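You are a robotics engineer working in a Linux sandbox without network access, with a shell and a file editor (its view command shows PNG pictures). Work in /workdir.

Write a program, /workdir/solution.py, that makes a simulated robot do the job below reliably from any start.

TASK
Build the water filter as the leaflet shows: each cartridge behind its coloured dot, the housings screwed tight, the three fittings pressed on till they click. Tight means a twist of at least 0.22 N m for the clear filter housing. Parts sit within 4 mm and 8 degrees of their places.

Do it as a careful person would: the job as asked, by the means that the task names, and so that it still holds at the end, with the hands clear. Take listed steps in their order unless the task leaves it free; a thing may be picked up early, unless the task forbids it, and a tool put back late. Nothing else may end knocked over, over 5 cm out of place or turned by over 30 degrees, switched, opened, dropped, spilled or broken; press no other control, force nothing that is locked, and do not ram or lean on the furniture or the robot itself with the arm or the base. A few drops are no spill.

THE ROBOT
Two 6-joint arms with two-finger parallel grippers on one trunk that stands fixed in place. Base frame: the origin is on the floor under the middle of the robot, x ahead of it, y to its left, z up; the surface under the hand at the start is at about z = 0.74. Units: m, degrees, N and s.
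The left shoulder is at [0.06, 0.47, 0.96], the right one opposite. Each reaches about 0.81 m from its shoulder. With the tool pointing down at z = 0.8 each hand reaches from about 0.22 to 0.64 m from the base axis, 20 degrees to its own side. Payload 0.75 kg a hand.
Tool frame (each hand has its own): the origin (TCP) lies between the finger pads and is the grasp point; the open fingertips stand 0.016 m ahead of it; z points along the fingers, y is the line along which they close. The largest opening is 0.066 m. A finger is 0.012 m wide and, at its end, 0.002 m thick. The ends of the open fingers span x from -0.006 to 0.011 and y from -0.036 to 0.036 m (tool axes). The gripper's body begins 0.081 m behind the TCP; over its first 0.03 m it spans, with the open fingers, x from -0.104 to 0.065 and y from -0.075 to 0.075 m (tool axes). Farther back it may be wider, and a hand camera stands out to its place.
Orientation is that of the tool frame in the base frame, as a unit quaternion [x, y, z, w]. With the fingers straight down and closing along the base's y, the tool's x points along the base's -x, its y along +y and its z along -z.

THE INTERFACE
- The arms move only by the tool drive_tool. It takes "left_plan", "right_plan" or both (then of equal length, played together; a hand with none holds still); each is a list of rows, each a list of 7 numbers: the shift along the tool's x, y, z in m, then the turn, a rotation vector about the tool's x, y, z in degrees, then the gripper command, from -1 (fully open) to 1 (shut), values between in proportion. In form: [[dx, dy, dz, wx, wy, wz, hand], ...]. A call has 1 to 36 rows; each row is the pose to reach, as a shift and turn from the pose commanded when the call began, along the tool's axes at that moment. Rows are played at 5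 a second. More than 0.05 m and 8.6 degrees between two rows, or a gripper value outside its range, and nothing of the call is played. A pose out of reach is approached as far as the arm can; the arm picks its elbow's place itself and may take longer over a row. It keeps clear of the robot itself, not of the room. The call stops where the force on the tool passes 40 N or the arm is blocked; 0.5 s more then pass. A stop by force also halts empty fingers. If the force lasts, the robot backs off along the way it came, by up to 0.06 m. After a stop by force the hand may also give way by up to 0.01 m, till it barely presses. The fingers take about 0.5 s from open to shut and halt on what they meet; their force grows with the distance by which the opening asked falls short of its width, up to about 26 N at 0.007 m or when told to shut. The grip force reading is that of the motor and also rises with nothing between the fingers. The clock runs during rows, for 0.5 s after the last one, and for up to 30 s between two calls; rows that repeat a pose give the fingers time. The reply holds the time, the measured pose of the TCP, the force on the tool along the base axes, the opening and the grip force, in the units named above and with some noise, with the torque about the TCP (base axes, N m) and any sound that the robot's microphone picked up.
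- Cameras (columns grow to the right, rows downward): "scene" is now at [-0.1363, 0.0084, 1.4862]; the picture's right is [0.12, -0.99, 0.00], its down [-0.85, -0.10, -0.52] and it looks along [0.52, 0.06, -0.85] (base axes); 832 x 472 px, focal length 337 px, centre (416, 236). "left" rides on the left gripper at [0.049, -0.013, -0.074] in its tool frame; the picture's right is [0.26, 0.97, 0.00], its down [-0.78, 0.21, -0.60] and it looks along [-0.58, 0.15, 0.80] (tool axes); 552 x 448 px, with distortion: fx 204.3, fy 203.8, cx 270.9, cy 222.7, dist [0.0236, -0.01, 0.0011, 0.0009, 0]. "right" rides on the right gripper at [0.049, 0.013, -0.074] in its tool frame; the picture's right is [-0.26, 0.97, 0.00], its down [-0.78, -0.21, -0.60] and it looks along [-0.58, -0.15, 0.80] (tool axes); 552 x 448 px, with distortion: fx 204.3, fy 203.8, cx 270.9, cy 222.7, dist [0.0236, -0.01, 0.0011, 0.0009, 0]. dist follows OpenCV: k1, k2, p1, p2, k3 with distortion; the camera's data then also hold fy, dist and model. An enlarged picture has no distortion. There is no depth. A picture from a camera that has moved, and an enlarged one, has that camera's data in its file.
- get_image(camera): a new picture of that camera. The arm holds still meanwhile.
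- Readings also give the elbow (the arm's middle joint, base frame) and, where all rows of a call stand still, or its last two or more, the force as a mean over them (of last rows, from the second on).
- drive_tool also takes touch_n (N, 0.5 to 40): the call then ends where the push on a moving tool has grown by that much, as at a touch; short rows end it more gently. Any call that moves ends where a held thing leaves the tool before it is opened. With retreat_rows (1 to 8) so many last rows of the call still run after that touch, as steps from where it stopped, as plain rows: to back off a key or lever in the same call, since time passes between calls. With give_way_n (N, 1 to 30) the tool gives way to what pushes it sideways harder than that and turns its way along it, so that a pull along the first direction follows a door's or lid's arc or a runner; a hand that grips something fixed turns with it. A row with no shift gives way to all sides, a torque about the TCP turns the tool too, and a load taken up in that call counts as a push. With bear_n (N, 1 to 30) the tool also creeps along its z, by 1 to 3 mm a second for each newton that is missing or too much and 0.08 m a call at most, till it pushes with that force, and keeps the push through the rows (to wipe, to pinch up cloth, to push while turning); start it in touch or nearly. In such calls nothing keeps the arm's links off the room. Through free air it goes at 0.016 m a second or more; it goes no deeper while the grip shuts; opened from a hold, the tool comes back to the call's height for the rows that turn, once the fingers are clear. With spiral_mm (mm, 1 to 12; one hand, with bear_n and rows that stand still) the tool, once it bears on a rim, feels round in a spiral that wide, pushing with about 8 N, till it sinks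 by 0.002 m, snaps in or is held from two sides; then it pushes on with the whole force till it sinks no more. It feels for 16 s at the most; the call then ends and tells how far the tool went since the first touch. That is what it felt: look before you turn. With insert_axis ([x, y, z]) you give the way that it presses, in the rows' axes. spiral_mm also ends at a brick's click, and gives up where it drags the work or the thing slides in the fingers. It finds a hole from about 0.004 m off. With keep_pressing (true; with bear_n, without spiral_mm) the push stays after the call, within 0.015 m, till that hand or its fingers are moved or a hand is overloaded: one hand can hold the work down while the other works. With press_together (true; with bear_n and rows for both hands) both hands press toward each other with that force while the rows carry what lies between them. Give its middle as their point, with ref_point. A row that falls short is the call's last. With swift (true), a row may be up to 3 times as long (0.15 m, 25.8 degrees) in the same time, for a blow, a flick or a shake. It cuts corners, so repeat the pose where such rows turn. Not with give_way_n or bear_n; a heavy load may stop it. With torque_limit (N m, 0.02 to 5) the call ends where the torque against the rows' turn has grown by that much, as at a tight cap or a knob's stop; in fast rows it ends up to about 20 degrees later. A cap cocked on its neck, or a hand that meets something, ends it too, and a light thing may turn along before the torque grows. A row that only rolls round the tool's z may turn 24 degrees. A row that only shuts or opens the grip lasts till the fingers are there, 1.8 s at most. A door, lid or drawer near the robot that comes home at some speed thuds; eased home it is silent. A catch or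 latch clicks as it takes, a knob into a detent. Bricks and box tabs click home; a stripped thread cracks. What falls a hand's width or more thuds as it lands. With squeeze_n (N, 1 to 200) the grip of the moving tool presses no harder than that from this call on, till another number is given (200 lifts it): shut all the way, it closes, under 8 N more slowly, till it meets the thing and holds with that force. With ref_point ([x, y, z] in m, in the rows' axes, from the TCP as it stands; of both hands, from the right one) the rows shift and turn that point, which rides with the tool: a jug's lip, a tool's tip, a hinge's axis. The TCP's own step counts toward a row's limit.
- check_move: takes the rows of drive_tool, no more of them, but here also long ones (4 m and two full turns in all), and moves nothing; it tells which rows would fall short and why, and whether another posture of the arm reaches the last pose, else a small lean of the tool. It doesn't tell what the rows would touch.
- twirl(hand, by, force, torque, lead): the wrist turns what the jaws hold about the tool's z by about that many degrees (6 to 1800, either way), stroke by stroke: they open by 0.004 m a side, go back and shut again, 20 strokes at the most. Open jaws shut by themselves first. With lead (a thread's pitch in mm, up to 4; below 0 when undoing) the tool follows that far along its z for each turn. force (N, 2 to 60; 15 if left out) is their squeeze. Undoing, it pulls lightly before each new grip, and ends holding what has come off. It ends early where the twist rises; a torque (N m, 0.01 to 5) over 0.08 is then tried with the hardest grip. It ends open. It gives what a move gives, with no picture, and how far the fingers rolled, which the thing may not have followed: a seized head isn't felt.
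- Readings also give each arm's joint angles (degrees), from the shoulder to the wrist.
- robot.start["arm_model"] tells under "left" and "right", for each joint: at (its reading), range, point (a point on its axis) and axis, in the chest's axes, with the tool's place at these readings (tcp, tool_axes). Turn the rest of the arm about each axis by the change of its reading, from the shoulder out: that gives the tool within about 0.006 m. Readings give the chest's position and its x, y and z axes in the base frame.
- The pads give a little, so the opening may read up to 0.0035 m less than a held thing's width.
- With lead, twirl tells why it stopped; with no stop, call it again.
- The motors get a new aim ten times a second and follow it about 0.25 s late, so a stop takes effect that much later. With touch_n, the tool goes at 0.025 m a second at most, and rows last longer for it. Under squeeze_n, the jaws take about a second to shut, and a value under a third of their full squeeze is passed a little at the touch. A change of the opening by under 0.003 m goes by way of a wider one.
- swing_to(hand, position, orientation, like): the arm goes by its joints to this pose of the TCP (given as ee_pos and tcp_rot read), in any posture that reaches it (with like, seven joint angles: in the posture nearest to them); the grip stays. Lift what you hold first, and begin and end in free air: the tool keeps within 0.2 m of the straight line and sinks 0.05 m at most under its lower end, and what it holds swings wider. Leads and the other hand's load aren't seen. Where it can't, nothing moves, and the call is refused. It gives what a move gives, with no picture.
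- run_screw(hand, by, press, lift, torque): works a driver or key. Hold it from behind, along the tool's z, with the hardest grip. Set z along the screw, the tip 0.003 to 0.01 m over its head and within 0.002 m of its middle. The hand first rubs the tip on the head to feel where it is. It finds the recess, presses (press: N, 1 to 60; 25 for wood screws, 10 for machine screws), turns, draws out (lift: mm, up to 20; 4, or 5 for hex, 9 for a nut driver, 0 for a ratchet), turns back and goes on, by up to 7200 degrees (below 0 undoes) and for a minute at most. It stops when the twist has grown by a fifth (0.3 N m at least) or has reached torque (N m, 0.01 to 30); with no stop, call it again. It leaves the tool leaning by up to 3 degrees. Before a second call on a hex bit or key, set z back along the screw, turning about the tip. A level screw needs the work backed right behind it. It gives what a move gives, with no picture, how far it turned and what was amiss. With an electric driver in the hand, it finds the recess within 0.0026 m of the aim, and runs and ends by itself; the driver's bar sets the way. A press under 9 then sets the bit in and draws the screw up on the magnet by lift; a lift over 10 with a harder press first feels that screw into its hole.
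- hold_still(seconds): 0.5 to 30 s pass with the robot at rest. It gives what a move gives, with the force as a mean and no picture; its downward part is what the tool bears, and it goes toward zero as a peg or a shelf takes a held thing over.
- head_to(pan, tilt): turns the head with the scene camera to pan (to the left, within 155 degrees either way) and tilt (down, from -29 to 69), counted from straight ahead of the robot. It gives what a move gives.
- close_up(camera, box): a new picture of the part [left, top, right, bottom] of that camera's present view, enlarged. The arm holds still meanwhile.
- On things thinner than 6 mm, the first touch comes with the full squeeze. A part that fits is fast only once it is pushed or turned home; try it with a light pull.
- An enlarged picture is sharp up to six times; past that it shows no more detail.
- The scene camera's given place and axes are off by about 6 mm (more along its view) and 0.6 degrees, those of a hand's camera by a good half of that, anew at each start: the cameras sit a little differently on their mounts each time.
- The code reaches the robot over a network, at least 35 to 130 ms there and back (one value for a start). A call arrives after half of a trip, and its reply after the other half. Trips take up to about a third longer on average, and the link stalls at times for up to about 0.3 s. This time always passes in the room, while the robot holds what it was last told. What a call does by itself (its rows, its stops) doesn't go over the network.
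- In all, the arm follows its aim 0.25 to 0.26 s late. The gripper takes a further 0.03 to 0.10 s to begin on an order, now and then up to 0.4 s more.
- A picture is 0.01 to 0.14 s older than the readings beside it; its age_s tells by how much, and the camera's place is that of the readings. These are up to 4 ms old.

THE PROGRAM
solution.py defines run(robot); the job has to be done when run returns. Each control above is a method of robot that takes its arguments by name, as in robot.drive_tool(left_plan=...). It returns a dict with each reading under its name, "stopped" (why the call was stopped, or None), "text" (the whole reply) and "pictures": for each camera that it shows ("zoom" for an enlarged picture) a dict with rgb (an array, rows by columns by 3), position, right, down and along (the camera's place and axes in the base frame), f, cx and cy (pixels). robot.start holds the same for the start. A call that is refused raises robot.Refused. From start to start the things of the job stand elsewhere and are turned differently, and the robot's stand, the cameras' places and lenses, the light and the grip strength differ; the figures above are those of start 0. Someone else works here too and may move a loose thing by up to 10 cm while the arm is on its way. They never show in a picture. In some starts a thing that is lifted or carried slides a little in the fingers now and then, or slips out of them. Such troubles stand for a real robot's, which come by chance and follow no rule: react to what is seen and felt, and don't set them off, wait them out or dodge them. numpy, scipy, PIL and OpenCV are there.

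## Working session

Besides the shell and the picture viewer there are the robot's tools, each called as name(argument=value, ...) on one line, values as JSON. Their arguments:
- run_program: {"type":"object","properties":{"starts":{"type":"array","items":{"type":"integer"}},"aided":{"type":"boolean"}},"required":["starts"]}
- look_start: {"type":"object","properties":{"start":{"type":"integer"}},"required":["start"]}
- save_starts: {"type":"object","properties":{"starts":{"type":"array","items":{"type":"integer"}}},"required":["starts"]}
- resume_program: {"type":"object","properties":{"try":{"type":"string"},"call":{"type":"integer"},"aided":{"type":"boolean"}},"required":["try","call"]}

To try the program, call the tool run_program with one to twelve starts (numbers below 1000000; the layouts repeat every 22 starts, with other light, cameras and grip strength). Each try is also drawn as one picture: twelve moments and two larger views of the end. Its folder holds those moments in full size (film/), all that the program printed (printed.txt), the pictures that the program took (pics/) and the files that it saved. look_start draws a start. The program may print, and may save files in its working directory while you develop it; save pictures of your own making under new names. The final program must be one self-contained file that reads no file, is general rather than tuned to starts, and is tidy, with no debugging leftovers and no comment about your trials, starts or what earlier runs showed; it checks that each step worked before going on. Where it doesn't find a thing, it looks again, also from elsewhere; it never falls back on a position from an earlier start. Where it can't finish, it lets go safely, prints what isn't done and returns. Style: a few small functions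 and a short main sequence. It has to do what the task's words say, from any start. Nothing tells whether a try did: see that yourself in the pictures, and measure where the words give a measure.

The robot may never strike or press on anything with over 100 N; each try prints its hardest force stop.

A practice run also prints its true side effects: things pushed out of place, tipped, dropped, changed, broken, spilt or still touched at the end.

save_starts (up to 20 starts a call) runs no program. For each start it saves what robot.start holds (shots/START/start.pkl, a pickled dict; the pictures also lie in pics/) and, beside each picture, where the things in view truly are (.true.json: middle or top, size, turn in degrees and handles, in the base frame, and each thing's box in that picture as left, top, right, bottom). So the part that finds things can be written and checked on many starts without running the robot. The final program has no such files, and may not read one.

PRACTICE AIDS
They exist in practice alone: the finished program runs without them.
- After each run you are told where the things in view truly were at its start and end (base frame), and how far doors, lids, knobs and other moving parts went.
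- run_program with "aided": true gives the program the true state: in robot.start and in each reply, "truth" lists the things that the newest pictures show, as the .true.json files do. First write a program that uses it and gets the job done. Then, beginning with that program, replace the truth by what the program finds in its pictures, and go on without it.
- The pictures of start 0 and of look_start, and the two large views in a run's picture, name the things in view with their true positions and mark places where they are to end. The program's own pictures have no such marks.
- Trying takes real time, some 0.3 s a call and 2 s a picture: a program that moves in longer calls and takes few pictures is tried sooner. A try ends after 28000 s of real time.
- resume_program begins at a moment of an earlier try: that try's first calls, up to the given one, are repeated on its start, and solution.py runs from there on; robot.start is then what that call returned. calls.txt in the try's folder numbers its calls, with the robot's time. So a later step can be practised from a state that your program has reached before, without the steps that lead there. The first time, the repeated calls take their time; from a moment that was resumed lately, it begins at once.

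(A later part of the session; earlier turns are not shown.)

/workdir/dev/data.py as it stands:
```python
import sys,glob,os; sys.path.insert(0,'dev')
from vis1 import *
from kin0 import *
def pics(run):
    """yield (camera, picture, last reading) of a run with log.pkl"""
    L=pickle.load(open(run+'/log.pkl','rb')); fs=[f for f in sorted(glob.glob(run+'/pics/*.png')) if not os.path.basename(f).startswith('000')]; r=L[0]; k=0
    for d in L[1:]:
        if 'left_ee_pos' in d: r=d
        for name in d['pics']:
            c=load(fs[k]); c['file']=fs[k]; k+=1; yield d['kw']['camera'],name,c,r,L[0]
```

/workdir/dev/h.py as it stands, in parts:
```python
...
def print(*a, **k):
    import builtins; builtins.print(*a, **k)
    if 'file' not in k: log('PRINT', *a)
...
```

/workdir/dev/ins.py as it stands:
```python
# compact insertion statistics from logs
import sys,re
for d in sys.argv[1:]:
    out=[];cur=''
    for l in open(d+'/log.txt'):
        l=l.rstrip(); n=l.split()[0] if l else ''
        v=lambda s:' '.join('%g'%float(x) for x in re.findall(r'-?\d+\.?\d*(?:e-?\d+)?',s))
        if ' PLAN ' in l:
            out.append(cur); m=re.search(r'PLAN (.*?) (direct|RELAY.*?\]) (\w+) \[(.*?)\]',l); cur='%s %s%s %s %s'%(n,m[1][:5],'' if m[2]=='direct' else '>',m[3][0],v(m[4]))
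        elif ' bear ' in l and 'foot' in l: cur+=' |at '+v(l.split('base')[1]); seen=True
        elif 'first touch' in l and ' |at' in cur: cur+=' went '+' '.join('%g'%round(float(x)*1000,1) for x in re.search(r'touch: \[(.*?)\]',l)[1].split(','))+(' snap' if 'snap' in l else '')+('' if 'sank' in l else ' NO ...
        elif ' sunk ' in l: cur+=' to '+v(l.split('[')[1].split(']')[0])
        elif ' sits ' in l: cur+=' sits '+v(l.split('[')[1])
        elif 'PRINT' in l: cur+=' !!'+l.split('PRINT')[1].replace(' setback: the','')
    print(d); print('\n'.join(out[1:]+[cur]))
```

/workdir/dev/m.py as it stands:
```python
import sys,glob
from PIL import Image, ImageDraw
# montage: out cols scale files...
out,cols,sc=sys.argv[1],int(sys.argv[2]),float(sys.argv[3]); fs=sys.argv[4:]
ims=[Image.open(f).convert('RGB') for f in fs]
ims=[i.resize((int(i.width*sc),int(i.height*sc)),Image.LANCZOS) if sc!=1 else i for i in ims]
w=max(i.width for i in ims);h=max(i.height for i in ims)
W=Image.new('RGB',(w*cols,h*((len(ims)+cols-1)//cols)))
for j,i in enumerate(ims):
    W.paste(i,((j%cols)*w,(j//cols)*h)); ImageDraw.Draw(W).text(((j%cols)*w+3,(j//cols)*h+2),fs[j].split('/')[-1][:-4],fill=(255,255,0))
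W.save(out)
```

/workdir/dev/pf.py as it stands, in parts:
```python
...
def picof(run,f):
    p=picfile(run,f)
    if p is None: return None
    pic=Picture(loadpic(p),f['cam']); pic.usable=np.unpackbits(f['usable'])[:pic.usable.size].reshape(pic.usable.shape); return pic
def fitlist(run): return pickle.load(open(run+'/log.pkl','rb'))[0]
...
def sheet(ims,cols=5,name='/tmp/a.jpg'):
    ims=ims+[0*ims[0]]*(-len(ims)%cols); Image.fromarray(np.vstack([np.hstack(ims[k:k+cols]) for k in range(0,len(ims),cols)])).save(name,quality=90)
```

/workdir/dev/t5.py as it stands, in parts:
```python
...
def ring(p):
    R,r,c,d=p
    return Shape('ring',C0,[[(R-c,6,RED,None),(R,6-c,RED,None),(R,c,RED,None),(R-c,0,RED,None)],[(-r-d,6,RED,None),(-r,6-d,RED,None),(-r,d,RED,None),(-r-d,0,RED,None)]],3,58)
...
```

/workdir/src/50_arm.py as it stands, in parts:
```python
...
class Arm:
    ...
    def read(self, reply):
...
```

run_program(starts=[3,5,9,11,16,17], aided=true)

```text
start 3: the program ran to its end; ended at 1006 s after 423 calls; force stops 0; side effects: none; picture: runs/023_start3/film.png
truly, at the start (base frame, m): water filter base middle [0.579, -0.135, 0.767], turned -92.0 degrees; orange sealing ring middle [0.394, 0.125, 0.743], turned -18.0 degrees; white cartridge middle [0.609, 0.059, 0.79], turned 94.0 degrees; blue end piece middle [0.537, 0.034, 0.746], turned 101.0 degrees; orange sealing ring middle [0.446, 0.03, 0.743], turned 17.0 degrees; black cartridge middle [0.5, 0.107, 0.79], turned 95.0 degrees; orange sealing ring middle [0.399, -0.08, 0.743], turned 100.0 degrees; green cartridge middle [0.639, 0.132, 0.79], turned 41.0 degrees; blue end piece middle [0.463, -0.037, 0.746], turned -83.0 degrees; clear filter housing middle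 [0.585, -0.311, 0.802], turned 87.0 degrees; clear filter housing middle [0.617, -0.435, 0.802], turned 110.0 degrees; clear filter housing middle [0.458, -0.246, 0.802], turned 115.0 degrees; grey inlet elbow middle [0.361, 0.057, 0.755], turned 157.0 degrees; red flow knob middle [0.395, -0.171, 0.75], turned -67.0 degrees; swan neck spout middle [0.43, -0.354, 0.81], turned 8.0 degrees; nylon wheel middle [0.475, -0.52, 0.745], turned 90.0 degrees
truly, at the end (base frame, m): water filter base middle [0.545, -0.147, 0.767], turned -79.0 degrees; orange sealing ring middle [0.581, -0.224, 0.771], turned -128.0 degrees; white cartridge middle [0.609, 0.059, 0.79], turned 94.0 degrees; blue end piece middle [0.537, 0.034, 0.746], turned 101.0 degrees; orange sealing ring middle [0.552, -0.06, 0.771], turned 129.0 degrees; black cartridge middle [0.5, 0.107, 0.79], turned 95.0 degrees; orange sealing ring middle [0.566, -0.143, 0.771], turned 95.0 degrees; green cartridge middle [0.639, 0.132, 0.79], turned 41.0 degrees; blue end piece middle [0.442, -0.043, 0.746], turned -89.0 degrees; clear filter housing middle [0.585, -0.311, 0.802], turned 87.0 degrees; clear filter housing middle [0.617, -0.435, 0.802], turned 110.0 degrees; clear filter housing middle [0.455, -0.247, 0.802], turned 117.0 degrees; grey inlet elbow middle [0.361, 0.057, 0.755], turned 157.0 degrees; red flow knob middle [0.395, -0.171, 0.75], turned -67.0 degrees; swan neck spout middle [0.43, -0.354, 0.81], turned 8.0 degrees; nylon wheel middle [0.407, -0.52, 0.745], turned 90.0 degrees
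setback: the ring does not go home
setback: the hand does not get where it should
setback: the ring does not go home
setback: the ring does not go home
Not done: dev stop

start 5: the program ran to its end; ended at 1439 s after 620 calls; force stops 3, the hardest at 42 N; side effects: none; picture: runs/023_start5/film.png
truly, at the start (base frame, m): water filter base middle [0.545, 0.01, 0.767], turned -90.0 degrees; orange sealing ring middle [0.648, 0.286, 0.743], turned -13.0 degrees; white cartridge middle [0.576, 0.223, 0.79], turned -8.0 degrees; blue end piece middle [0.33, 0.115, 0.746], turned 70.0 degrees; orange sealing ring middle [0.432, -0.069, 0.743], turned -24.0 degrees; black cartridge middle [0.386, 0.155, 0.79], turned 72.0 degrees; blue end piece middle [0.333, 0.248, 0.746], turned -24.0 degrees; orange sealing ring middle [0.333, -0.09, 0.743], turned -24.0 degrees; green cartridge middle [0.576, 0.282, 0.79], turned 112.0 degrees; blue end piece middle [0.501, -0.188, 0.746], turned -1.0 degrees; clear filter housing middle [0.575, -0.175, 0.802], turned -111.0 degrees; clear filter housing middle [0.585, -0.276, 0.802], turned 78.0 degrees; clear filter housing middle [0.434, -0.163, 0.802], turned 82.0 degrees; grey inlet elbow middle [0.422, 0.042, 0.755], turned -98.0 degrees; red flow knob middle [0.437, 0.102, 0.75], turned 13.0 degrees; swan neck spout middle [0.438, -0.285, 0.81], turned -23.0 degrees
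truly, at the end (base frame, m): water filter base middle [0.494, 0.042, 0.767], turned -111.0 degrees; orange sealing ring middle [0.485, -0.043, 0.771], turned 166.0 degrees; white cartridge middle [0.576, 0.223, 0.79], turned -8.0 degrees; blue end piece middle [0.33, 0.115, 0.746], turned 70.0 degrees; orange sealing ring middle [0.544, 0.111, 0.771], turned -36.0 degrees; black cartridge middle [0.386, 0.155, 0.79], turned 72.0 degrees; blue end piece middle [0.354, 0.239, 0.746], turned -24.0 degrees; orange sealing ring middle [0.513, 0.035, 0.771], turned -13.0 degrees; green cartridge middle [0.354, -0.058, 0.79], turned 112.0 degrees; blue end piece middle [0.501, -0.188, 0.746], turned -1.0 degrees; clear filter housing middle [0.575, -0.175, 0.802], turned -111.0 degrees; clear filter housing middle [0.585, -0.276, 0.802], turned 78.0 degrees; clear filter housing middle [0.434, -0.164, 0.802], turned 83.0 degrees; grey inlet elbow middle [0.417, 0.045, 0.755], turned -103.0 degrees; red flow knob middle [0.437, 0.102, 0.75], turned 13.0 degrees; swan neck spout middle [0.438, -0.285, 0.81], turned -23.0 degrees
setback: the hand does not get where it should
setback: the hand met something on its way down
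setback: the hand does not get where it should
setback: the ring does not go home
setback: the hand met something on its way down
setback: the ring does not go home
setback: the hand met something on its way down
setback: the ring does not go home
setback: the hand does not get where it should
setback: the ring has slipped
setback: the ring has slipped
Not done: dev stop

start 9: the program ran to its end; ended at 1592 s after 774 calls; force stops 3, the hardest at 41 N; side effects: none; picture: runs/023_start9/film.png
truly, at the start (base frame, m): water filter base middle [0.55, -0.043, 0.767], turned -89.0 degrees; orange sealing ring middle [0.361, 0.233, 0.743], turned 97.0 degrees; white cartridge middle [0.532, 0.149, 0.79], turned -63.0 degrees; blue end piece middle [0.528, 0.229, 0.746], turned 135.0 degrees; orange sealing ring middle [0.377, 0.13, 0.743], turned 101.0 degrees; black cartridge middle [0.445, 0.224, 0.79], turned 124.0 degrees; blue end piece middle [0.437, 0.052, 0.746], turned 122.0 degrees; orange sealing ring middle [0.35, 0.019, 0.743], turned -3.0 degrees; green cartridge middle [0.589, 0.247, 0.79], turned 175.0 degrees; blue end piece middle [0.416, -0.04, 0.746], turned 172.0 degrees; clear filter housing middle [0.571, -0.229, 0.802], turned 99.0 degrees; clear filter housing middle [0.562, -0.328, 0.802], turned 110.0 degrees; clear filter housing middle [0.465, -0.236, 0.802], turned 89.0 degrees; grey inlet elbow middle [0.407, -0.305, 0.755], turned 84.0 degrees; red flow knob middle [0.464, -0.346, 0.75], turned 86.0 degrees; swan neck spout middle [0.357, -0.14, 0.81], turned -55.0 degrees
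truly, at the end (base frame, m): water filter base middle [0.469, -0.098, 0.767], turned -104.0 degrees; orange sealing ring middle [0.361, 0.233, 0.743], turned 97.0 degrees; white cartridge middle [0.532, 0.149, 0.79], turned -63.0 degrees; blue end piece middle [0.528, 0.229, 0.746], turned 135.0 degrees; orange sealing ring middle [0.377, 0.13, 0.743], turned 101.0 degrees; black cartridge middle [0.445, 0.224, 0.79], turned 124.0 degrees; blue end piece middle [0.437, 0.053, 0.746], turned 120.0 degrees; orange sealing ring middle [0.356, -0.116, 0.749], turned -90.0 degrees; green cartridge middle [0.589, 0.247, 0.79], turned 175.0 degrees; blue end piece middle [0.41, -0.028, 0.746], turned 141.0 degrees; clear filter housing middle [0.571, -0.229, 0.802], turned 99.0 degrees; clear filter housing middle [0.562, -0.328, 0.802], turned 110.0 degrees; clear filter housing middle [0.454, -0.253, 0.802], turned 105.0 degrees; grey inlet elbow middle [0.407, -0.305, 0.755], turned 84.0 degrees; red flow knob middle [0.464, -0.346, 0.75], turned 86.0 degrees; swan neck spout middle [0.344, -0.049, 0.75], turned -105.0 degrees
setback: the ring has slipped
setback: the ring has slipped
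setback: the ring has slipped
setback: the ring does not go home
setback: the hand does not get where it should
setback: the ring has slipped
setback: the ring does not go home
setback: the hand met something on its way down
setback: the filter base is not where it was
setback: the hand met something on its way down
setback: the ring is not in the fingers
setback: the hand met something on its way down
setback: the ring is not where it was
Not done: the ring is not in place

start 11: the program ran to its end; ended at 505 s after 243 calls; force stops 2, the hardest at 48 N; side effects: none; picture: runs/023_start11/film.png
truly, at the start (base frame, m): water filter base middle [0.489, -0.089, 0.767], turned -89.0 degrees; orange sealing ring middle [0.323, 0.177, 0.743], turned -71.0 degrees; white cartridge middle [0.514, 0.089, 0.79], turned 94.0 degrees; blue end piece middle [0.418, 0.1, 0.746], turned 67.0 degrees; orange sealing ring middle [0.26, 0.018, 0.743], turned 95.0 degrees; black cartridge middle [0.398, 0.161, 0.79], turned -177.0 degrees; blue end piece middle [0.332, 0.087, 0.746], turned 179.0 degrees; orange sealing ring middle [0.358, 0.016, 0.743], turned 128.0 degrees; green cartridge middle [0.466, 0.18, 0.79], turned 57.0 degrees; blue end piece middle [0.281, -0.232, 0.746], turned -21.0 degrees; clear filter housing middle [0.521, -0.28, 0.802], turned 89.0 degrees; clear filter housing middle [0.345, -0.361, 0.802], turned 60.0 degrees; clear filter housing middle [0.351, -0.235, 0.802], turned 67.0 degrees; grey inlet elbow middle [0.278, -0.061, 0.755], turned 55.0 degrees; red flow knob middle [0.307, -0.157, 0.75], turned 157.0 degrees; swan neck spout middle [0.44, -0.364, 0.81], turned 104.0 degrees
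truly, at the end (base frame, m): water filter base middle [0.415, -0.087, 0.767], turned -56.0 degrees; orange sealing ring middle [0.323, 0.177, 0.743], turned -71.0 degrees; white cartridge middle [0.514, 0.089, 0.79], turned 94.0 degrees; blue end piece middle [0.418, 0.1, 0.746], turned 67.0 degrees; orange sealing ring middle [0.364, -0.042, 0.779], turned -87.0 degrees; black cartridge middle [0.398, 0.161, 0.79], turned -177.0 degrees; blue end piece middle [0.332, 0.087, 0.746], turned 179.0 degrees; orange sealing ring middle [0.433, -0.075, 0.771], turned 141.0 degrees; green cartridge middle [0.466, 0.18, 0.79], turned 57.0 degrees; blue end piece middle [0.281, -0.232, 0.746], turned -21.0 degrees; clear filter housing middle [0.521, -0.28, 0.802], turned 89.0 degrees; clear filter housing middle [0.345, -0.361, 0.802], turned 60.0 degrees; clear filter housing middle [0.351, -0.235, 0.802], turned 67.0 degrees; grey inlet elbow middle [0.278, -0.061, 0.755], turned 55.0 degrees; red flow knob middle [0.307, -0.157, 0.75], turned 157.0 degrees; swan neck spout middle [0.44, -0.364, 0.81], turned 104.0 degrees
setback: the ring does not go home
setback: the hand met something on its way down
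setback: the hand met something on its way down
Not done: the filter base is not to be seen

start 16: the program ran to its end; ended at 656 s after 321 calls; force stops 0; side effects: none; picture: runs/023_start16/film.png
truly, at the start (base frame, m): water filter base middle [0.52, 0.011, 0.767], turned -89.0 degrees; orange sealing ring middle [0.419, 0.265, 0.743], turned -95.0 degrees; white cartridge middle [0.465, 0.188, 0.79], turned 119.0 degrees; blue end piece middle [0.529, 0.178, 0.746], turned -177.0 degrees; orange sealing ring middle [0.367, 0.163, 0.743], turned 98.0 degrees; black cartridge middle [0.501, 0.258, 0.79], turned 31.0 degrees; blue end piece middle [0.588, 0.198, 0.746], turned 96.0 degrees; orange sealing ring middle [0.38, 0.002, 0.743], turned -99.0 degrees; green cartridge middle [0.651, 0.267, 0.79], turned 87.0 degrees; blue end piece middle [0.364, 0.071, 0.746], turned 88.0 degrees; clear filter housing middle [0.573, -0.202, 0.802], turned 92.0 degrees; clear filter housing middle [0.522, -0.29, 0.802], turned 86.0 degrees; clear filter housing middle [0.441, -0.167, 0.802], turned 83.0 degrees; grey inlet elbow middle [0.405, -0.243, 0.755], turned -45.0 degrees; red flow knob middle [0.324, -0.247, 0.75], turned 104.0 degrees; swan neck spout middle [0.341, -0.126, 0.81], turned -37.0 degrees
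truly, at the end (base frame, m): water filter base middle [0.486, 0.038, 0.767], turned -83.0 degrees; orange sealing ring middle [0.519, -0.042, 0.771], turned -153.0 degrees; white cartridge middle [0.465, 0.188, 0.79], turned 119.0 degrees; blue end piece middle [0.528, 0.184, 0.746], turned 180.0 degrees; orange sealing ring middle [0.499, 0.123, 0.771], turned -163.0 degrees; black cartridge middle [0.501, 0.258, 0.79], turned 31.0 degrees; blue end piece middle [0.588, 0.198, 0.746], turned 96.0 degrees; orange sealing ring middle [0.507, 0.041, 0.771], turned 148.0 degrees; green cartridge middle [0.651, 0.267, 0.79], turned 87.0 degrees; blue end piece middle [0.364, 0.071, 0.746], turned 88.0 degrees; clear filter housing middle [0.573, -0.202, 0.802], turned 92.0 degrees; clear filter housing middle [0.522, -0.29, 0.802], turned 86.0 degrees; clear filter housing middle [0.441, -0.167, 0.802], turned 83.0 degrees; grey inlet elbow middle [0.405, -0.243, 0.755], turned -45.0 degrees; red flow knob middle [0.324, -0.247, 0.75], turned 104.0 degrees; swan neck spout middle [0.341, -0.126, 0.81], turned -37.0 degrees
setback: the hand does not get where it should
setback: the ring does not go home
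Not done: dev stop

start 17: the program ran to its end; ended at 1518 s after 597 calls; force stops 0; side effects: none; picture: runs/023_start17/film.png
truly, at the start (base frame, m): water filter base middle [0.597, -0.089, 0.767], turned -90.0 degrees; orange sealing ring middle [0.4, 0.169, 0.743], turned 52.0 degrees; white cartridge middle [0.57, 0.087, 0.79], turned 81.0 degrees; blue end piece middle [0.441, -0.155, 0.746], turned 110.0 degrees; orange sealing ring middle [0.425, 0.068, 0.743], turned 89.0 degrees; black cartridge middle [0.514, 0.106, 0.79], turned -173.0 degrees; orange sealing ring middle [0.402, -0.025, 0.743], turned 179.0 degrees; green cartridge middle [0.603, 0.157, 0.79], turned -57.0 degrees; blue end piece middle [0.361, -0.153, 0.746], turned 89.0 degrees; clear filter housing middle [0.631, -0.278, 0.802], turned 98.0 degrees; clear filter housing middle [0.542, -0.366, 0.802], turned 114.0 degrees; clear filter housing middle [0.527, -0.27, 0.802], turned 85.0 degrees; grey inlet elbow middle [0.489, -0.015, 0.755], turned -112.0 degrees; red flow knob middle [0.414, -0.383, 0.75], turned 32.0 degrees; swan neck spout middle [0.421, -0.299, 0.81], turned 37.0 degrees; nylon wheel middle [0.407, -0.47, 0.745], turned 90.0 degrees
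truly, at the end (base frame, m): water filter base middle [0.536, -0.088, 0.767], turned -64.0 degrees; orange sealing ring middle [0.393, 0.083, 0.743], turned -14.0 degrees; white cartridge middle [0.57, 0.087, 0.79], turned 81.0 degrees; blue end piece middle [0.441, -0.155, 0.746], turned 110.0 degrees; orange sealing ring middle [0.52, -0.003, 0.771], turned 115.0 degrees; black cartridge middle [0.514, 0.106, 0.79], turned -173.0 degrees; orange sealing ring middle [0.555, -0.078, 0.771], turned -160.0 degrees; green cartridge middle [0.603, 0.157, 0.79], turned -57.0 degrees; blue end piece middle [0.361, -0.153, 0.746], turned 89.0 degrees; clear filter housing middle [0.631, -0.278, 0.802], turned 98.0 degrees; clear filter housing middle [0.542, -0.366, 0.802], turned 114.0 degrees; clear filter housing middle [0.527, -0.271, 0.802], turned 85.0 degrees; grey inlet elbow middle [0.431, -0.031, 0.755], turned -76.0 degrees; red flow knob middle [0.414, -0.383, 0.75], turned 32.0 degrees; swan neck spout middle [0.421, -0.299, 0.81], turned 37.0 degrees; nylon wheel middle [0.407, -0.47, 0.745], turned 90.0 degrees
setback: the ring has slipped
setback: the ring has slipped
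setback: the ring has slipped
setback: the ring does not go home
setback: the ring has slipped
setback: the ring has slipped
setback: the ring has slipped
setback: the ring does not go home
setback: the ring does not go home
setback: the ring does not go home
setback: the hand does not get where it should
setback: the ring has slipped
setback: the ring is not where it was
setback: the ring does not go home
setback: the hand does not get where it should
setback: the ring has slipped
Not done: the ring is not in place
```

```bash
cd /workdir; grep -h END runs/023*/log.txt; python3 dev/ins.py runs/023_start{3,16,11,17} | cut -c1-330; awk -F'[# ]' '$2>=44 && $2<=125' runs/023_start16/log.txt | grep -v judge | cut -c1-200
```

```text
#243 END real 999 s began 89251 cpu 208
#321 END real 1132 s began 89328 cpu 145
#597 END real 2773 s began 89249 cpu 393
#423 END real 1895 s began 89247 cpu 235
#620 END real 2521 s began 89330 cpu 366
#774 END real 2800 s began 89246 cpu 529
runs/023_start3
#59 ring r 10 50 340 |at 25.2 3.1 38.9 to 25.5 3.3 39 |at 25.5 3.3 39 went -5.3 -5.5 -7.9 to 20.8 -1.4 31 sits -1.8 -0.3 3.2 9.7 -6 0.1 sits 0.1 -0.4 -0.2 0.3 -0.2 0
#90 ring r 25 70 340 |at 28.9 86.3 42.7 to 29.2 86.8 42.8 |at 29.2 86.8 42.8 went -5.6 3.8 -0.3 NOSINK to 23.3 90.3 42.5 |at 28.3 88 42.4 to 28.7 88.5 42.3 |at 28.7 88.5 42.3 went -3.7 10.4 -0.2 NOSINK to 24.5 99 42.1 |at 29.6 87.1 42.4 to 29.8 87.5 42.6 |at 29.8 87.5 42.6 went 2.7 0.2 -0.3 NOSINK to 32.6 88.2 42.6 !! ring does 
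#154 ring r 20 330 80 |at 23.7 85 34 to 23.7 85.1 33.3 |at 23.7 85.1 33.3 went -7.1 -1.3 0.9 NOSINK to 16.8 83.7 34.4 |at 28 88 43.2 to 28.4 88.4 43.3 |at 28.4 88.4 43.3 went -7.4 7.8 -0.7 NOSINK to 22.1 96 42.5 !! hand does not get where it should |at -124.5 67.1 6 to -123.8 68 3.4
#220 ring r 15 50 0 |at 28.4 86.2 42.1 to 29.1 86.9 42.3 |at 29.1 86.9 42.3 went -0.6 -0.7 -0.3 NOSINK to 28.2 87 42.1 |at 29.3 85.5 42.5 to 29.6 85.8 42.5 |at 29.6 85.8 42.5 went -3.7 9.6 0.3 NOSINK to 27.2 95.9 42.6 |at 29.6 85.8 43.4 to 29.7 86 43.3 |at 29.7 86 43.3 went -2.1 9.9 -0.6 NOSINK to 29 96.3 42.8 !! ring does not g
#280 ring r 15 50 10 |at 27.5 86.8 42.7 to 28.3 87.5 42.7 |at 28.3 87.5 42.7 went -8.8 -2.5 -10.1 to 19.2 86 32.6 |at 24.2 84.3 36 to 24.2 84.4 35.1 |at 24.2 84.4 35.1 went -3.2 -1.8 -4.2 to 21 83.3 31.6 |at 26.3 84.7 38.2 to 26.6 84.6 37.5 |at 26.6 84.6 37.5 went 2 1.8 -3.2 to 30.6 84.7 34.9 !! ring does not go home |at -126.3 
#343 ring r 10 50 0 |at 25.6 85.5 36.6 to 25.8 85.5 34.9 |at 25.8 85.5 34.9 went 0.2 0.4 -5.3 to 26.1 85.6 29.7 sits 1.7 -4.8 1.9 -8.8 -4.6 -0.3 sits 0.8 -1.2 -1.8 0.4 -0.1 0
#375 ring r 35 60 250 |at 22.4 -83.4 35.6 to 22.5 -83.6 32.5 |at 22.5 -83.6 32.5 went 0.3 0 -0.4 to 23.1 -83.9 32.1 |at 21.9 -83.7 35.4 to 22.7 -83.6 33 |at 22.7 -83.6 33 went -1.1 -0.6 -3.2 to 21.6 -84.3 29.8 sits 1.2 0.3 1.7 9.9 -4.9 0.3 sits -0.6 -0.5 -0.2 0.2 -0.4 -0 !! Not done: dev stop
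runs/023_start16
#59 ring l 15 300 10 |at 25.9 -2.3 38.7 to 26.9 -3.8 39.1 |at 26.9 -3.8 39.1 went -1.4 1.8 -2.7 NOSINK to 25.7 -2.4 36.4 |at 26.1 -4 37.4 to 26.9 -4.6 37.4 |at 26.9 -4.6 37.4 went -1 0.8 -1.5 to 26.4 -3.6 36.5 !! hand does not get where it should |at -180.1 -5.7 9.5 to -179.9 -5.9 9.4
#129 ring l 15 300 10 |at 27.8 -6.2 43.1 to 27.9 -6.6 43.1 |at 27.9 -6.6 43.1 went -7 6.1 -1.9 NOSINK to 20.6 -0.2 41.3 |at 23.5 -1 36.4 to 23.2 -1.6 34.8 |at 23.2 -1.6 34.8 went -1.9 1.6 -3 to 21.3 -0.6 32.7 |at 25.5 -2.7 36.1 to 25.6 -2.7 34.4 |at 25.6 -2.7 34.4 went -6.7 5 -0.7 NOSINK to 18.4 1.9 33.9 !! ring does not go home
#198 ring l 10 300 20 |at 27.1 -7.1 43 to 27.4 -7.3 43.1 |at 27.4 -7.3 43.1 went 0.7 -1 -0.3 NOSINK to 28.1 -8.5 42.9 |at 24.1 -1.8 38.5 to 27.3 -4.5 39.4 |at 27.3 -4.5 39.4 went -7.3 4.8 -8.2 to 20.7 1 31.1 sits -1.1 -1.3 3.6 11.1 -2.3 -1.9 sits 0.2 -1.2 -0.5 0.5 -0 -0
#244 ring l 0 330 100 |at 21.4 84.3 38.7 to 23.2 83.1 37.2 |at 23.2 83.1 37.2 went 0 0.3 -6.6 to 23 83 30.6 sits -0.1 -1 2.6 -5.6 -7.2 -0.2 sits 0.5 -0.2 -1.3 0.3 0.2 0
#276 ring l 20 0 310 |at 27.3 -89.1 41.7 to 27.8 -89.7 41.8 |at 27.8 -89.7 41.8 went -2.4 -2.4 -1 NOSINK to 25.3 -91.7 40.9 |at 23.5 -86 35 to 23.6 -86.3 35.1 |at 23.6 -86.3 35.1 went -2.4 1.8 -6.2 to 23.4 -83.9 29.6 sits 1.7 1.6 1.9 -0.5 -12.6 -0.1 sits 0.3 1.9 -1.1 0.4 -0.3 0 !! Not done: dev stop
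runs/023_start11
#101 ring r 5 60 340 |at 23.5 1.6 35.4 to 23.2 1.8 34.3 |at 23.2 1.8 34.3 went -1.1 -1.2 -4.7 to 22.6 0.9 29.7 sits -0.1 1.5 1.6 9.8 -5 0.4 sits -0.7 -0.1 -1.6 0.3 -0.1 0
#133 ring r 20 150 260 |at 28.2 87.7 42.7 to 28.6 88.2 42.8 |at 28.6 88.2 42.8 went -6.9 1.6 -0.1 NOSINK to 21.5 90.2 42.7 |at 27.4 88.7 44.6 to 27.6 89 44.7 |at 27.6 89 44.7 went 3 2.1 -0.3 NOSINK to 30.8 91 44.1 |at 27.4 87.4 41.9 to 26.5 89.6 43.2 |at 26.5 89.6 43.2 to 26.3 89.2 43 !! ring does not go home !! hand met somethi
runs/023_start17
#59 ring r 25 50 0 |at 24.5 3 40 to 25 3.5 40.6 |at 25 3.5 40.6 went -5.1 -3.9 -8.9 to 20.4 -0.5 31.3 sits -1.6 -0.3 3.4 7.7 -6.9 -0.6 sits -0.4 0.3 -0.1 0.2 -0 -0
#91 ring r 35 50 0 |at 29.2 87.3 44.1 to 29.5 87.7 44.2 |at 29.5 87.7 44.2 went -2.9 2.7 -0.6 NOSINK to 26.6 90.4 43.6 |at 28.6 88 44.1 to 28.9 88.3 44.1 |at 28.9 88.3 44.1 went -0.5 -7.8 -0.2 NOSINK to 28.3 80.5 43.9 !! ring has slipped
#138 ring> l 0 300 10 |at -182.3 153.5 5.5 to -182.2 153.2 1.4
#163 ring r 35 60 350 |at 30.2 88.8 47.8 to 30.2 88.9 47.7 |at 30.2 88.9 47.7 went 3.2 3.5 -2.9 NOSINK to 33.5 92.2 44.7 !! ring has slipped !! ring has slipped |at -187.6 31.1 5.4 to -187.6 31.1 5.4
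#212 ring r 30 340 70 |at 31.5 83.5 47.9 to 31.3 84.3 48.5 |at 31.3 84.3 48.5 went -7.6 15.1 0.1 NOSINK to 25.1 100 48.7 |at 29.3 86 43.1 to 29.7 86.3 43.1 |at 29.7 86.3 43.1 went 2.9 4.3 0 NOSINK to 32.6 90.8 43.2 |at 30 88.4 48.1 to 29.9 88.4 48 |at 29.9 88.4 48 went 2.6 6.7 -4.9 NOSINK to 33.3 94.4 42.9 !! ring does not go ho
#275 ring r 30 110 300 |at 27.8 87.4 41.1 to 27.8 87.4 41.1 |at 27.8 87.4 41.1 went -2.8 0.1 -2.9 NOSINK to 25.7 87.8 38.2 !! ring has slipped !! ring has slipped !! ring has slipped
#323 ring r 30 340 70 |at 29.4 86.7 44.2 to 29.7 87 44.2 |at 29.7 87 44.2 went -4.1 -2.9 -1.5 NOSINK to 25.2 84.7 42.7 |at 30.1 86.2 43.8 to 30.2 86.3 43.8 |at 30.2 86.3 43.8 went -5.8 3.3 -0.4 NOSINK to 24.4 91 43.5 |at 30.2 86.6 45.4 to 30.2 86.8 45 |at 30.2 86.8 45 went -2 2.9 -1.4 NOSINK to 28.6 90.5 43.9 !! ring does not go
#385 ring r 25 110 310 |at 29.6 86.4 43.6 to 29.8 86.7 43.7 |at 29.8 86.7 43.7 went -4 1 -0.3 NOSINK to 25.9 88.1 43.6 |at 29.4 86.8 44.3 to 29.4 86.9 44.2 |at 29.4 86.9 44.2 went -0.8 0 -0.3 NOSINK to 28.6 87.1 44 |at 28.2 85.6 43.8 to 28.5 85.8 43.7 |at 28.5 85.8 43.7 went -7.3 11.8 -0.2 NOSINK to 24.2 99 43.2 !! ring does not
#448 ring r 20 50 0 |at 28.3 87.9 41.3 to 28.5 88.8 40.4 |at 28.5 88.8 40.4 went -0.5 0.3 -1.9 to 28.5 89 38.2 |at 28.8 87.1 43.9 to 29.7 87.6 43.9 |at 29.7 87.6 43.9 went -10.8 8.1 1 NOSINK to 21.7 97.9 44.5 |at 27.9 86.3 41.9 to 28.2 86.9 42 |at 28.2 86.9 42 went -5.3 -1.9 -1.1 NOSINK to 23.2 85.6 41 !! ring does not go home !
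#518 ring r 25 60 320 !! ring is not where it was
#530 ring l 30 30 310 |at 23 81.6 35.9 to 23.5 80.8 35.4 |at 23.5 80.8 35.4 went -5.3 4.2 -0.8 NOSINK to 20.3 86 34.9 |at 25.4 77.2 40.9 to 25.9 76.5 40.8 |at 25.9 76.5 40.8 went -5.8 3.6 -5.6 to 22.1 81.3 35.7 |at 24.9 81.1 36.7 to 24.6 81.2 35.7 |at 24.6 81.2 35.7 went -4.8 3.9 -1.1 NOSINK to 22.4 86.5 35.6 !! ring does not go
#44 STEP 0 install ring real 108 s
#59 PLAN ring direct left [ 15. 300.  10.] [368.3   2.9 740. ] pick cost 1.5 of 4.9
#63   fit10 left ring OK q0.62 n314 chi1.2 [ 1.8 -0.7  1.4 -0.3  0.4  0.1]
#66   fit11 left ring OK q0.63 n362 chi0.8 [ 0.1  0.  -0.1 -0.2  0.2  0. ]
#68   lower x2 [0.8 0.1 0.7] [-55.  58.  66.  -4.  38.   4.]
#71   fit12 left ring OK q0.61 n354 chi1.3 [ 0.  -1.2  0.7 -0.1 -0.4  0. ]
#72 in hand [ 4.4  0.  13.6] 0.0568
#76   fit13 left ring OK q0.48 n145 chi0.5 [ 0.3 -0.3 -0.2 -0.3 -0.3  0. ]
#76   fit14 left base OK q0.38 n279 chi1.6 [ 2.3 -0.2  1.9 -0.1 -0.3 -0.2]
#78   fit15 left ring OK q0.57 n390 chi0.4 [-0.2  0.2  0.4  0.2  0.1 -0. ]
#78   fit16 left base OK q0.34 n278 chi3.0 [-1.6  1.6 -1.2  0.2 -0.2  0.3]
#80   lower x2 [0.3 0.1 0.1] [-43.  65.  44.  -6.  44.   7.]
#81   bear 3 foot in base [25.9 -2.3 38.7]
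#82   sunk [26.9 -3.8 39.1] [-3.3  3.   3.9] 0.0562
#82   bear 3 foot in base [26.9 -3.8 39.1]
#83     drive_tool ['the left tool went since the first touch: [-0.0014, 0.0018, -0.0027]']
#83   sunk [25.7 -2.4 36.4] [ 4.1 -4.7  2.8] 0.0564
#84     drive_tool ['left hand out of reach, : row 8 (row 8: the arm is stretched; short by 0.008 m and 0.0 degrees)']
#87   fit17 left ring BAD q0.03 n145 chi0.3 [ 0.  -0.3 -0.1  0.1 -0.1 -0. ]
#87   fit18 left ring OK q0.42 n139 chi4.5 [-0.8  0.8 -0.1 22.4 16.7 -0. ]
#87   fit19 left base BAD q0.12 n296 chi3.0 [-3.8  2.3 -2.3  0.2  0.5  0.4]
#87   fit20 left base OK q0.36 n298 chi2.3 [-5.6  6.9 -0.5 -0.1 -0.1  1.6]
#88     drive_tool ["left hand out of reach, : row 11 (row 11: the arm can't take that pose from this posture; short by 0.006 m and 4.0 degrees)"]
#89   fit21 left ring OK q0.48 n360 chi0.4 [-0.   0.3  0.3  0.2  0.2 -0. ]
#89   fit22 left base OK q0.45 n231 chi3.1 [ 0.7 -3.7  2.1 -0.5  0.6 -0.3]
#90     drive_tool ["left hand out of reach, : row 2 (row 2: the arm can't take that pose from this posture; short by 0.003 m and 3.0 degrees)"]
#91     drive_tool ["left hand out of reach, : row 2 (row 2: the arm can't take that pose from this posture; short by 0.005 m and 4.0 degrees)"]
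#92     drive_tool ["left hand out of reach, : row 2 (row 2: the arm can't take that pose from this posture; short by 0.005 m and 4.0 degrees)"]
#93     drive_tool ["left hand out of reach, : row 2 (row 2: the arm can't take that pose from this posture; short by 0.005 m and 4.0 degrees)"]
#96   lower x7 [-0.7  1.5  2. ] [-43.  55.  78.  11. -10.  -9.]
#97   bear 3 foot in base [26.1 -4.  37.4]
#98   sunk [26.9 -4.6 37.4] [-2.9  3.8  3.8] 0.0562
#98   bear 3 foot in base [26.9 -4.6 37.4]
#99     drive_tool ['the left tool went since the first touch: [-0.001, 0.0008, -0.0015]', 'stopped in row 6 (left hand): sank C=M']
#99   sunk [26.4 -3.6 36.5] [-1.7  2.3  1.3] 0.0562
#100     drive_tool ["left hand out of reach, : row 4 (row 4: the arm can't take that pose from this posture; short by 0.007 m and 0.0 degrees)"]
#102     drive_tool ["left hand out of reach, : row 4 (row 4: the arm can't take that pose from this posture; short by 0.006 m and 0.0 degrees)"]
#103     drive_tool ["left hand out of reach, : row 1 (row 1: the arm can't take that pose from this posture; short by 0.007 m and 0.0 degrees)"]
#104     drive_tool ["left hand out of reach, : row 1 (row 1: the arm can't take that pose from this posture; short by 0.007 m and 0.0 degrees)"]
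#105     drive_tool ["left hand out of reach, : row 1 (row 1: the arm can't take that pose from this posture; short by 0.007 m and 0.0 degrees)"]
#106     drive_tool ["left hand out of reach, : row 1 (row 1: the arm can't take that pose from this posture; short by 0.009 m and 0.0 degrees)"]
#107     drive_tool ["left hand out of reach, : row 1 (row 1: the arm can't take that pose from this posture; short by 0.008 m and 0.0 degrees)"]
#108   fit23 left ring BAD q0.18 n142 chi2.7 [ 0.4 -0.5  2.2  1.9  1.3  0. ]
#108   fit24 left ring OK q0.22 n134 chi1.6 [ 3.3 -3.5  2.6  5.2  3.   0.2]
#108   fit25 left base OK q0.41 n245 chi1.3 [ 1.6  0.8  0.4 -0.1 -0.4  0.3]
#109     drive_tool ["left hand out of reach, : row 1 (row 1: the arm can't take that pose from this posture; short by 0.01 m and 1.0 degrees)"]
#110     drive_tool ["left hand out of reach, : row 1 (row 1: the arm can't take that pose from this posture; short by 0.01 m and 1.0 degrees)"]
#111     drive_tool ["left hand out of reach, : row 1 (row 1: the arm can't take that pose from this posture; short by 0.01 m and 1.0 degrees)"]
#112     drive_tool ["left hand out of reach, : row 1 (row 1: the arm can't take that pose from this posture; short by 0.01 m and 1.0 degrees)"]
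#113     drive_tool ["left hand out of reach, : row 1 (row 1: the arm can't take that pose from this posture; short by 0.011 m and 1.0 degrees)"]
#114     drive_tool ["left hand out of reach, : row 1 (row 1: the arm can't take that pose from this posture; short by 0.011 m and 1.0 degrees)"]
#115     drive_tool ["left hand out of reach, : row 1 (row 1: the arm can't take that pose from this posture; short by 0.01 m and 1.0 degrees)"]
#115 PRINT setback: the hand does not get where it should
#116     drive_tool ["left hand out of reach, : row 1 (row 1: the arm can't take that pose from this posture; short by 0.007 m and 0.0 degrees)"]
#119   fit26 left ring OK q0.23 n144 chi1.1 [ 0.4 -0.7  0.8 -0.8  0.7 -0.3]
#120   bear 2 foot in base [-180.1   -5.7    9.5]
#121   sunk [-179.9   -5.9    9.4] [-1.9  2.2  2.7] 0.0561
```

```bash
cd /workdir && awk -F'[# ]' '$2>=100 && $2<=116' runs/023_start3/log.txt | grep -v judge | cut -c1-200; python3 dev/m.py /tmp/a.png 3 0.8 runs/023_start16/fit01[4568]*.jpg runs/023_start3/fit02[56]*.jpg
```

```text
#102   fit21 right ring OK q0.66 n367 chi1.1 [ 0.1  0.2 -0.1  0.4  0.7 -0. ]
#103 in hand [ 6.7 -1.4 15.3] 0.056
#107   fit22 right ring OK q0.61 n155 chi0.3 [ 0.2  0.1 -0.2  0.  -0.2 -0. ]
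#107   fit23 right base OK q0.36 n248 chi0.8 [-0.6  0.7  0.5  0.2  0.2  0.2]
#109   fit24 right ring OK q0.64 n397 chi0.2 [-0.1  0.   0.2  0.1  0.1 -0. ]
#109   fit25 right base OK q0.39 n245 chi1.2 [ 0.3  1.2  0.1 -0.1  0.1 -0. ]
#111   lower x2 [ 0.2 -0.6  0.4] [ 35.  68.  41.  12.  38. -24.]
#112   bear 3 foot in base [28.9 86.3 42.7]
#113   sunk [29.2 86.8 42.8] [-0.5 -0.8  5. ] 0.056
#113   bear 3 foot in base [29.2 86.8 42.8]
#114     drive_tool ['the right tool went since the first touch: [-0.0056, 0.0038, -0.0003]']
#114   sunk [23.3 90.3 42.5] [ 0.3  0.5 -0.8] 0.056
```

View /tmp/a.png

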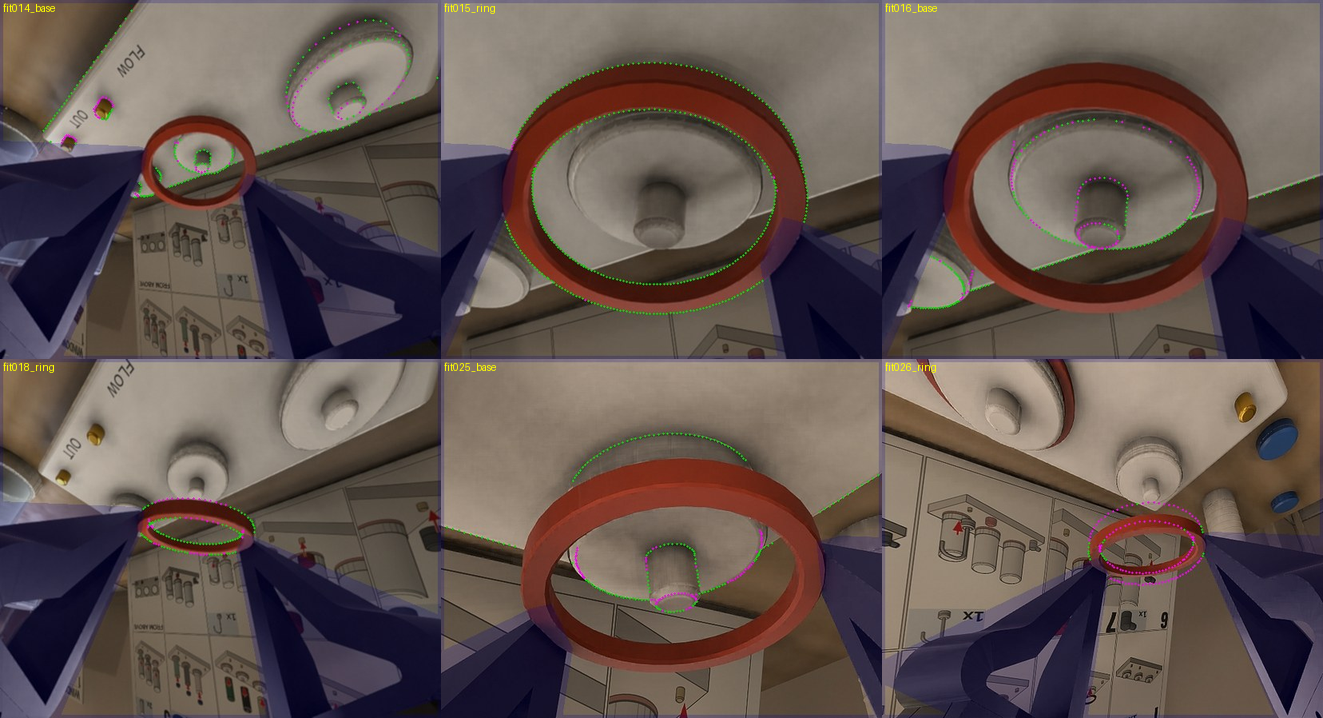

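```bash
cd /workdir
cat dev/sv.py | head -30; cat dev/lib.py; cat > /tmp/v.py <<'E'
exec(open('dev/pf.py').read())
ims=[]
for st in (3,5,9,11,16,17):
    run='runs/023_start%d'%st; L=[f for f in fitlist(run) if f['name']=='base' and f['camera']!='scene' and f['f']>330]
    for f in L[:2]:
        pic=picof(run,f); ims.append(pic.rgb.astype(np.uint8)[:448,:552]); print(st,f['n'],f['f'],f['q'])
ims=[cv2.resize(i,(414,336),interpolation=cv2.INTER_AREA) for i in ims]
sheet(ims,4)
E
python3 /tmp/v.py
```

```text
exec(open('dev/lib.py').read())
def loadpic(f):
    d=json.load(open(f[:-4]+'.json')); d['rgb']=np.array(Image.open(f).convert('RGB')); return d
def truth_parts(T):
    out=[]
    for t in T:
        for sh in [RING,CAP,HOUSING,*CARTRIDGES,ELBOW,KNOB,SPOUT,BASE]:
            if sh.name in t['name'] and t['centre'][0]>0:
                yaw=radians(t['yaw']+{ELBOW:180,BASE:90}.get(sh,0)); off={'elbow':.0077,'spout':.0225}.get(sh.name,0)
                out.append((sh,frame((t['centre'][0]-off*np.cos(yaw),t['centre'][1]-off*np.sin(yaw),TABLE),UP*yaw)))
    return out
def scene(run):
    """pictures of an 018 run with the camera calibrated on the true poses"""
    P=[loadpic(f) for f in sorted(glob.glob(run+'/pics/01*_zoom.png'))]; parts=truth_parts(pickle.load(open(run+'/truth.pkl','rb')))
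    cache=run+'/cam.npy'
    if not os.path.exists(cache):
        class R: start={'pictures':{'scene':P[0]}}
        B=Belief(); cam=Camera(R,B,'scene',deviations(np.array([5,5,9]),0.6))
        for k,shapes in ((0,[BASE]),(1,[RING,CAP,KNOB,CARTRIDGES[2]])):
            for sh,T in parts:
                if sh in shapes:
                    th=Thing(B,sh); th.put(T,deviations(np.array([.4,.4,.01]),np.array([.01,.01,.4]))); pic=Picture(P[k],cam.pose())
                    spread,gain=B.spread(lambda x: pic.pose@inv(cam.pose(x))@th.pose(x),deviations(.25,.12))
                    f=fit(pic,lambda eye,pose: sh.edges(eye,0.003),th.pose(),spread)
                    if f.quality>.25: B.learn(gain,f)
        np.save(cache,cam.pose())
    return P,np.load(cache),parts
RUNS=sorted(glob.glob('runs/018_start*'))
import glob,sys,pickle,json,os,time
sys.path.insert(0,'/workdir/dev')
exec(''.join(open(f).read() for f in sorted(glob.glob('/workdir/src/*.py'))))
from PIL import Image
import data as D
from kin0 import Kin,J as JJ
np.set_printoptions(precision=2,suppress=True,linewidth=170)
def draw(pic,model,pose,name,sc=1.5):
    px,n,c,_=linearise(pic,model,pose,np.eye(6)[:,:1]); im=pic.rgb.copy(); im[pic.usable==0]*=0.7; im[pic.usable==0,2]+=40
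    im=cv2.resize(im.clip(0,255).astype(np.uint8),None,fx=sc,fy=sc,interpolation=cv2.INTER_CUBIC)
    if len(px):
      o,s=pic.nearest_edges(px,n,c,2)
      for p,oo,ss in zip(px,o,s): cv2.circle(im,tuple(((p+.5)*sc).astype(int)),1,(0,220,0) if abs(oo)<1 and ss>.3 else (255,0,255),-1)
    if name: Image.fromarray(im).save(name)
    return im
def undist(c):
    if 'dist' not in c: return c
    K=np.array([[c['f'],0,c['cx']],[0,c['fy'],c['cy']],[0,0,1]]); K2=K.copy(); K2[1,1]=c['f']
    return dict(c,rgb=cv2.undistort(c['rgb'],K,np.array(c['dist'],float),None,K2))
3 4 646.6 0.4394702299356996
3 5 473.4 0.4377649076943423
5 4 552.6 0.35567097716089535
5 5 333.8 0.33674111262866774
9 4 520.6 0.4124767937983839
9 5 339.5 0.42439596898105647
11 4 490.1 0.32705959901475556
11 5 348.4 0.3476204316226813
16 4 515.7 0.3420633572848681
16 8 532.4 0.37617036301699275
17 4 646.6 0.4117812497712589
17 5 454.2 0.4169234317765504
```

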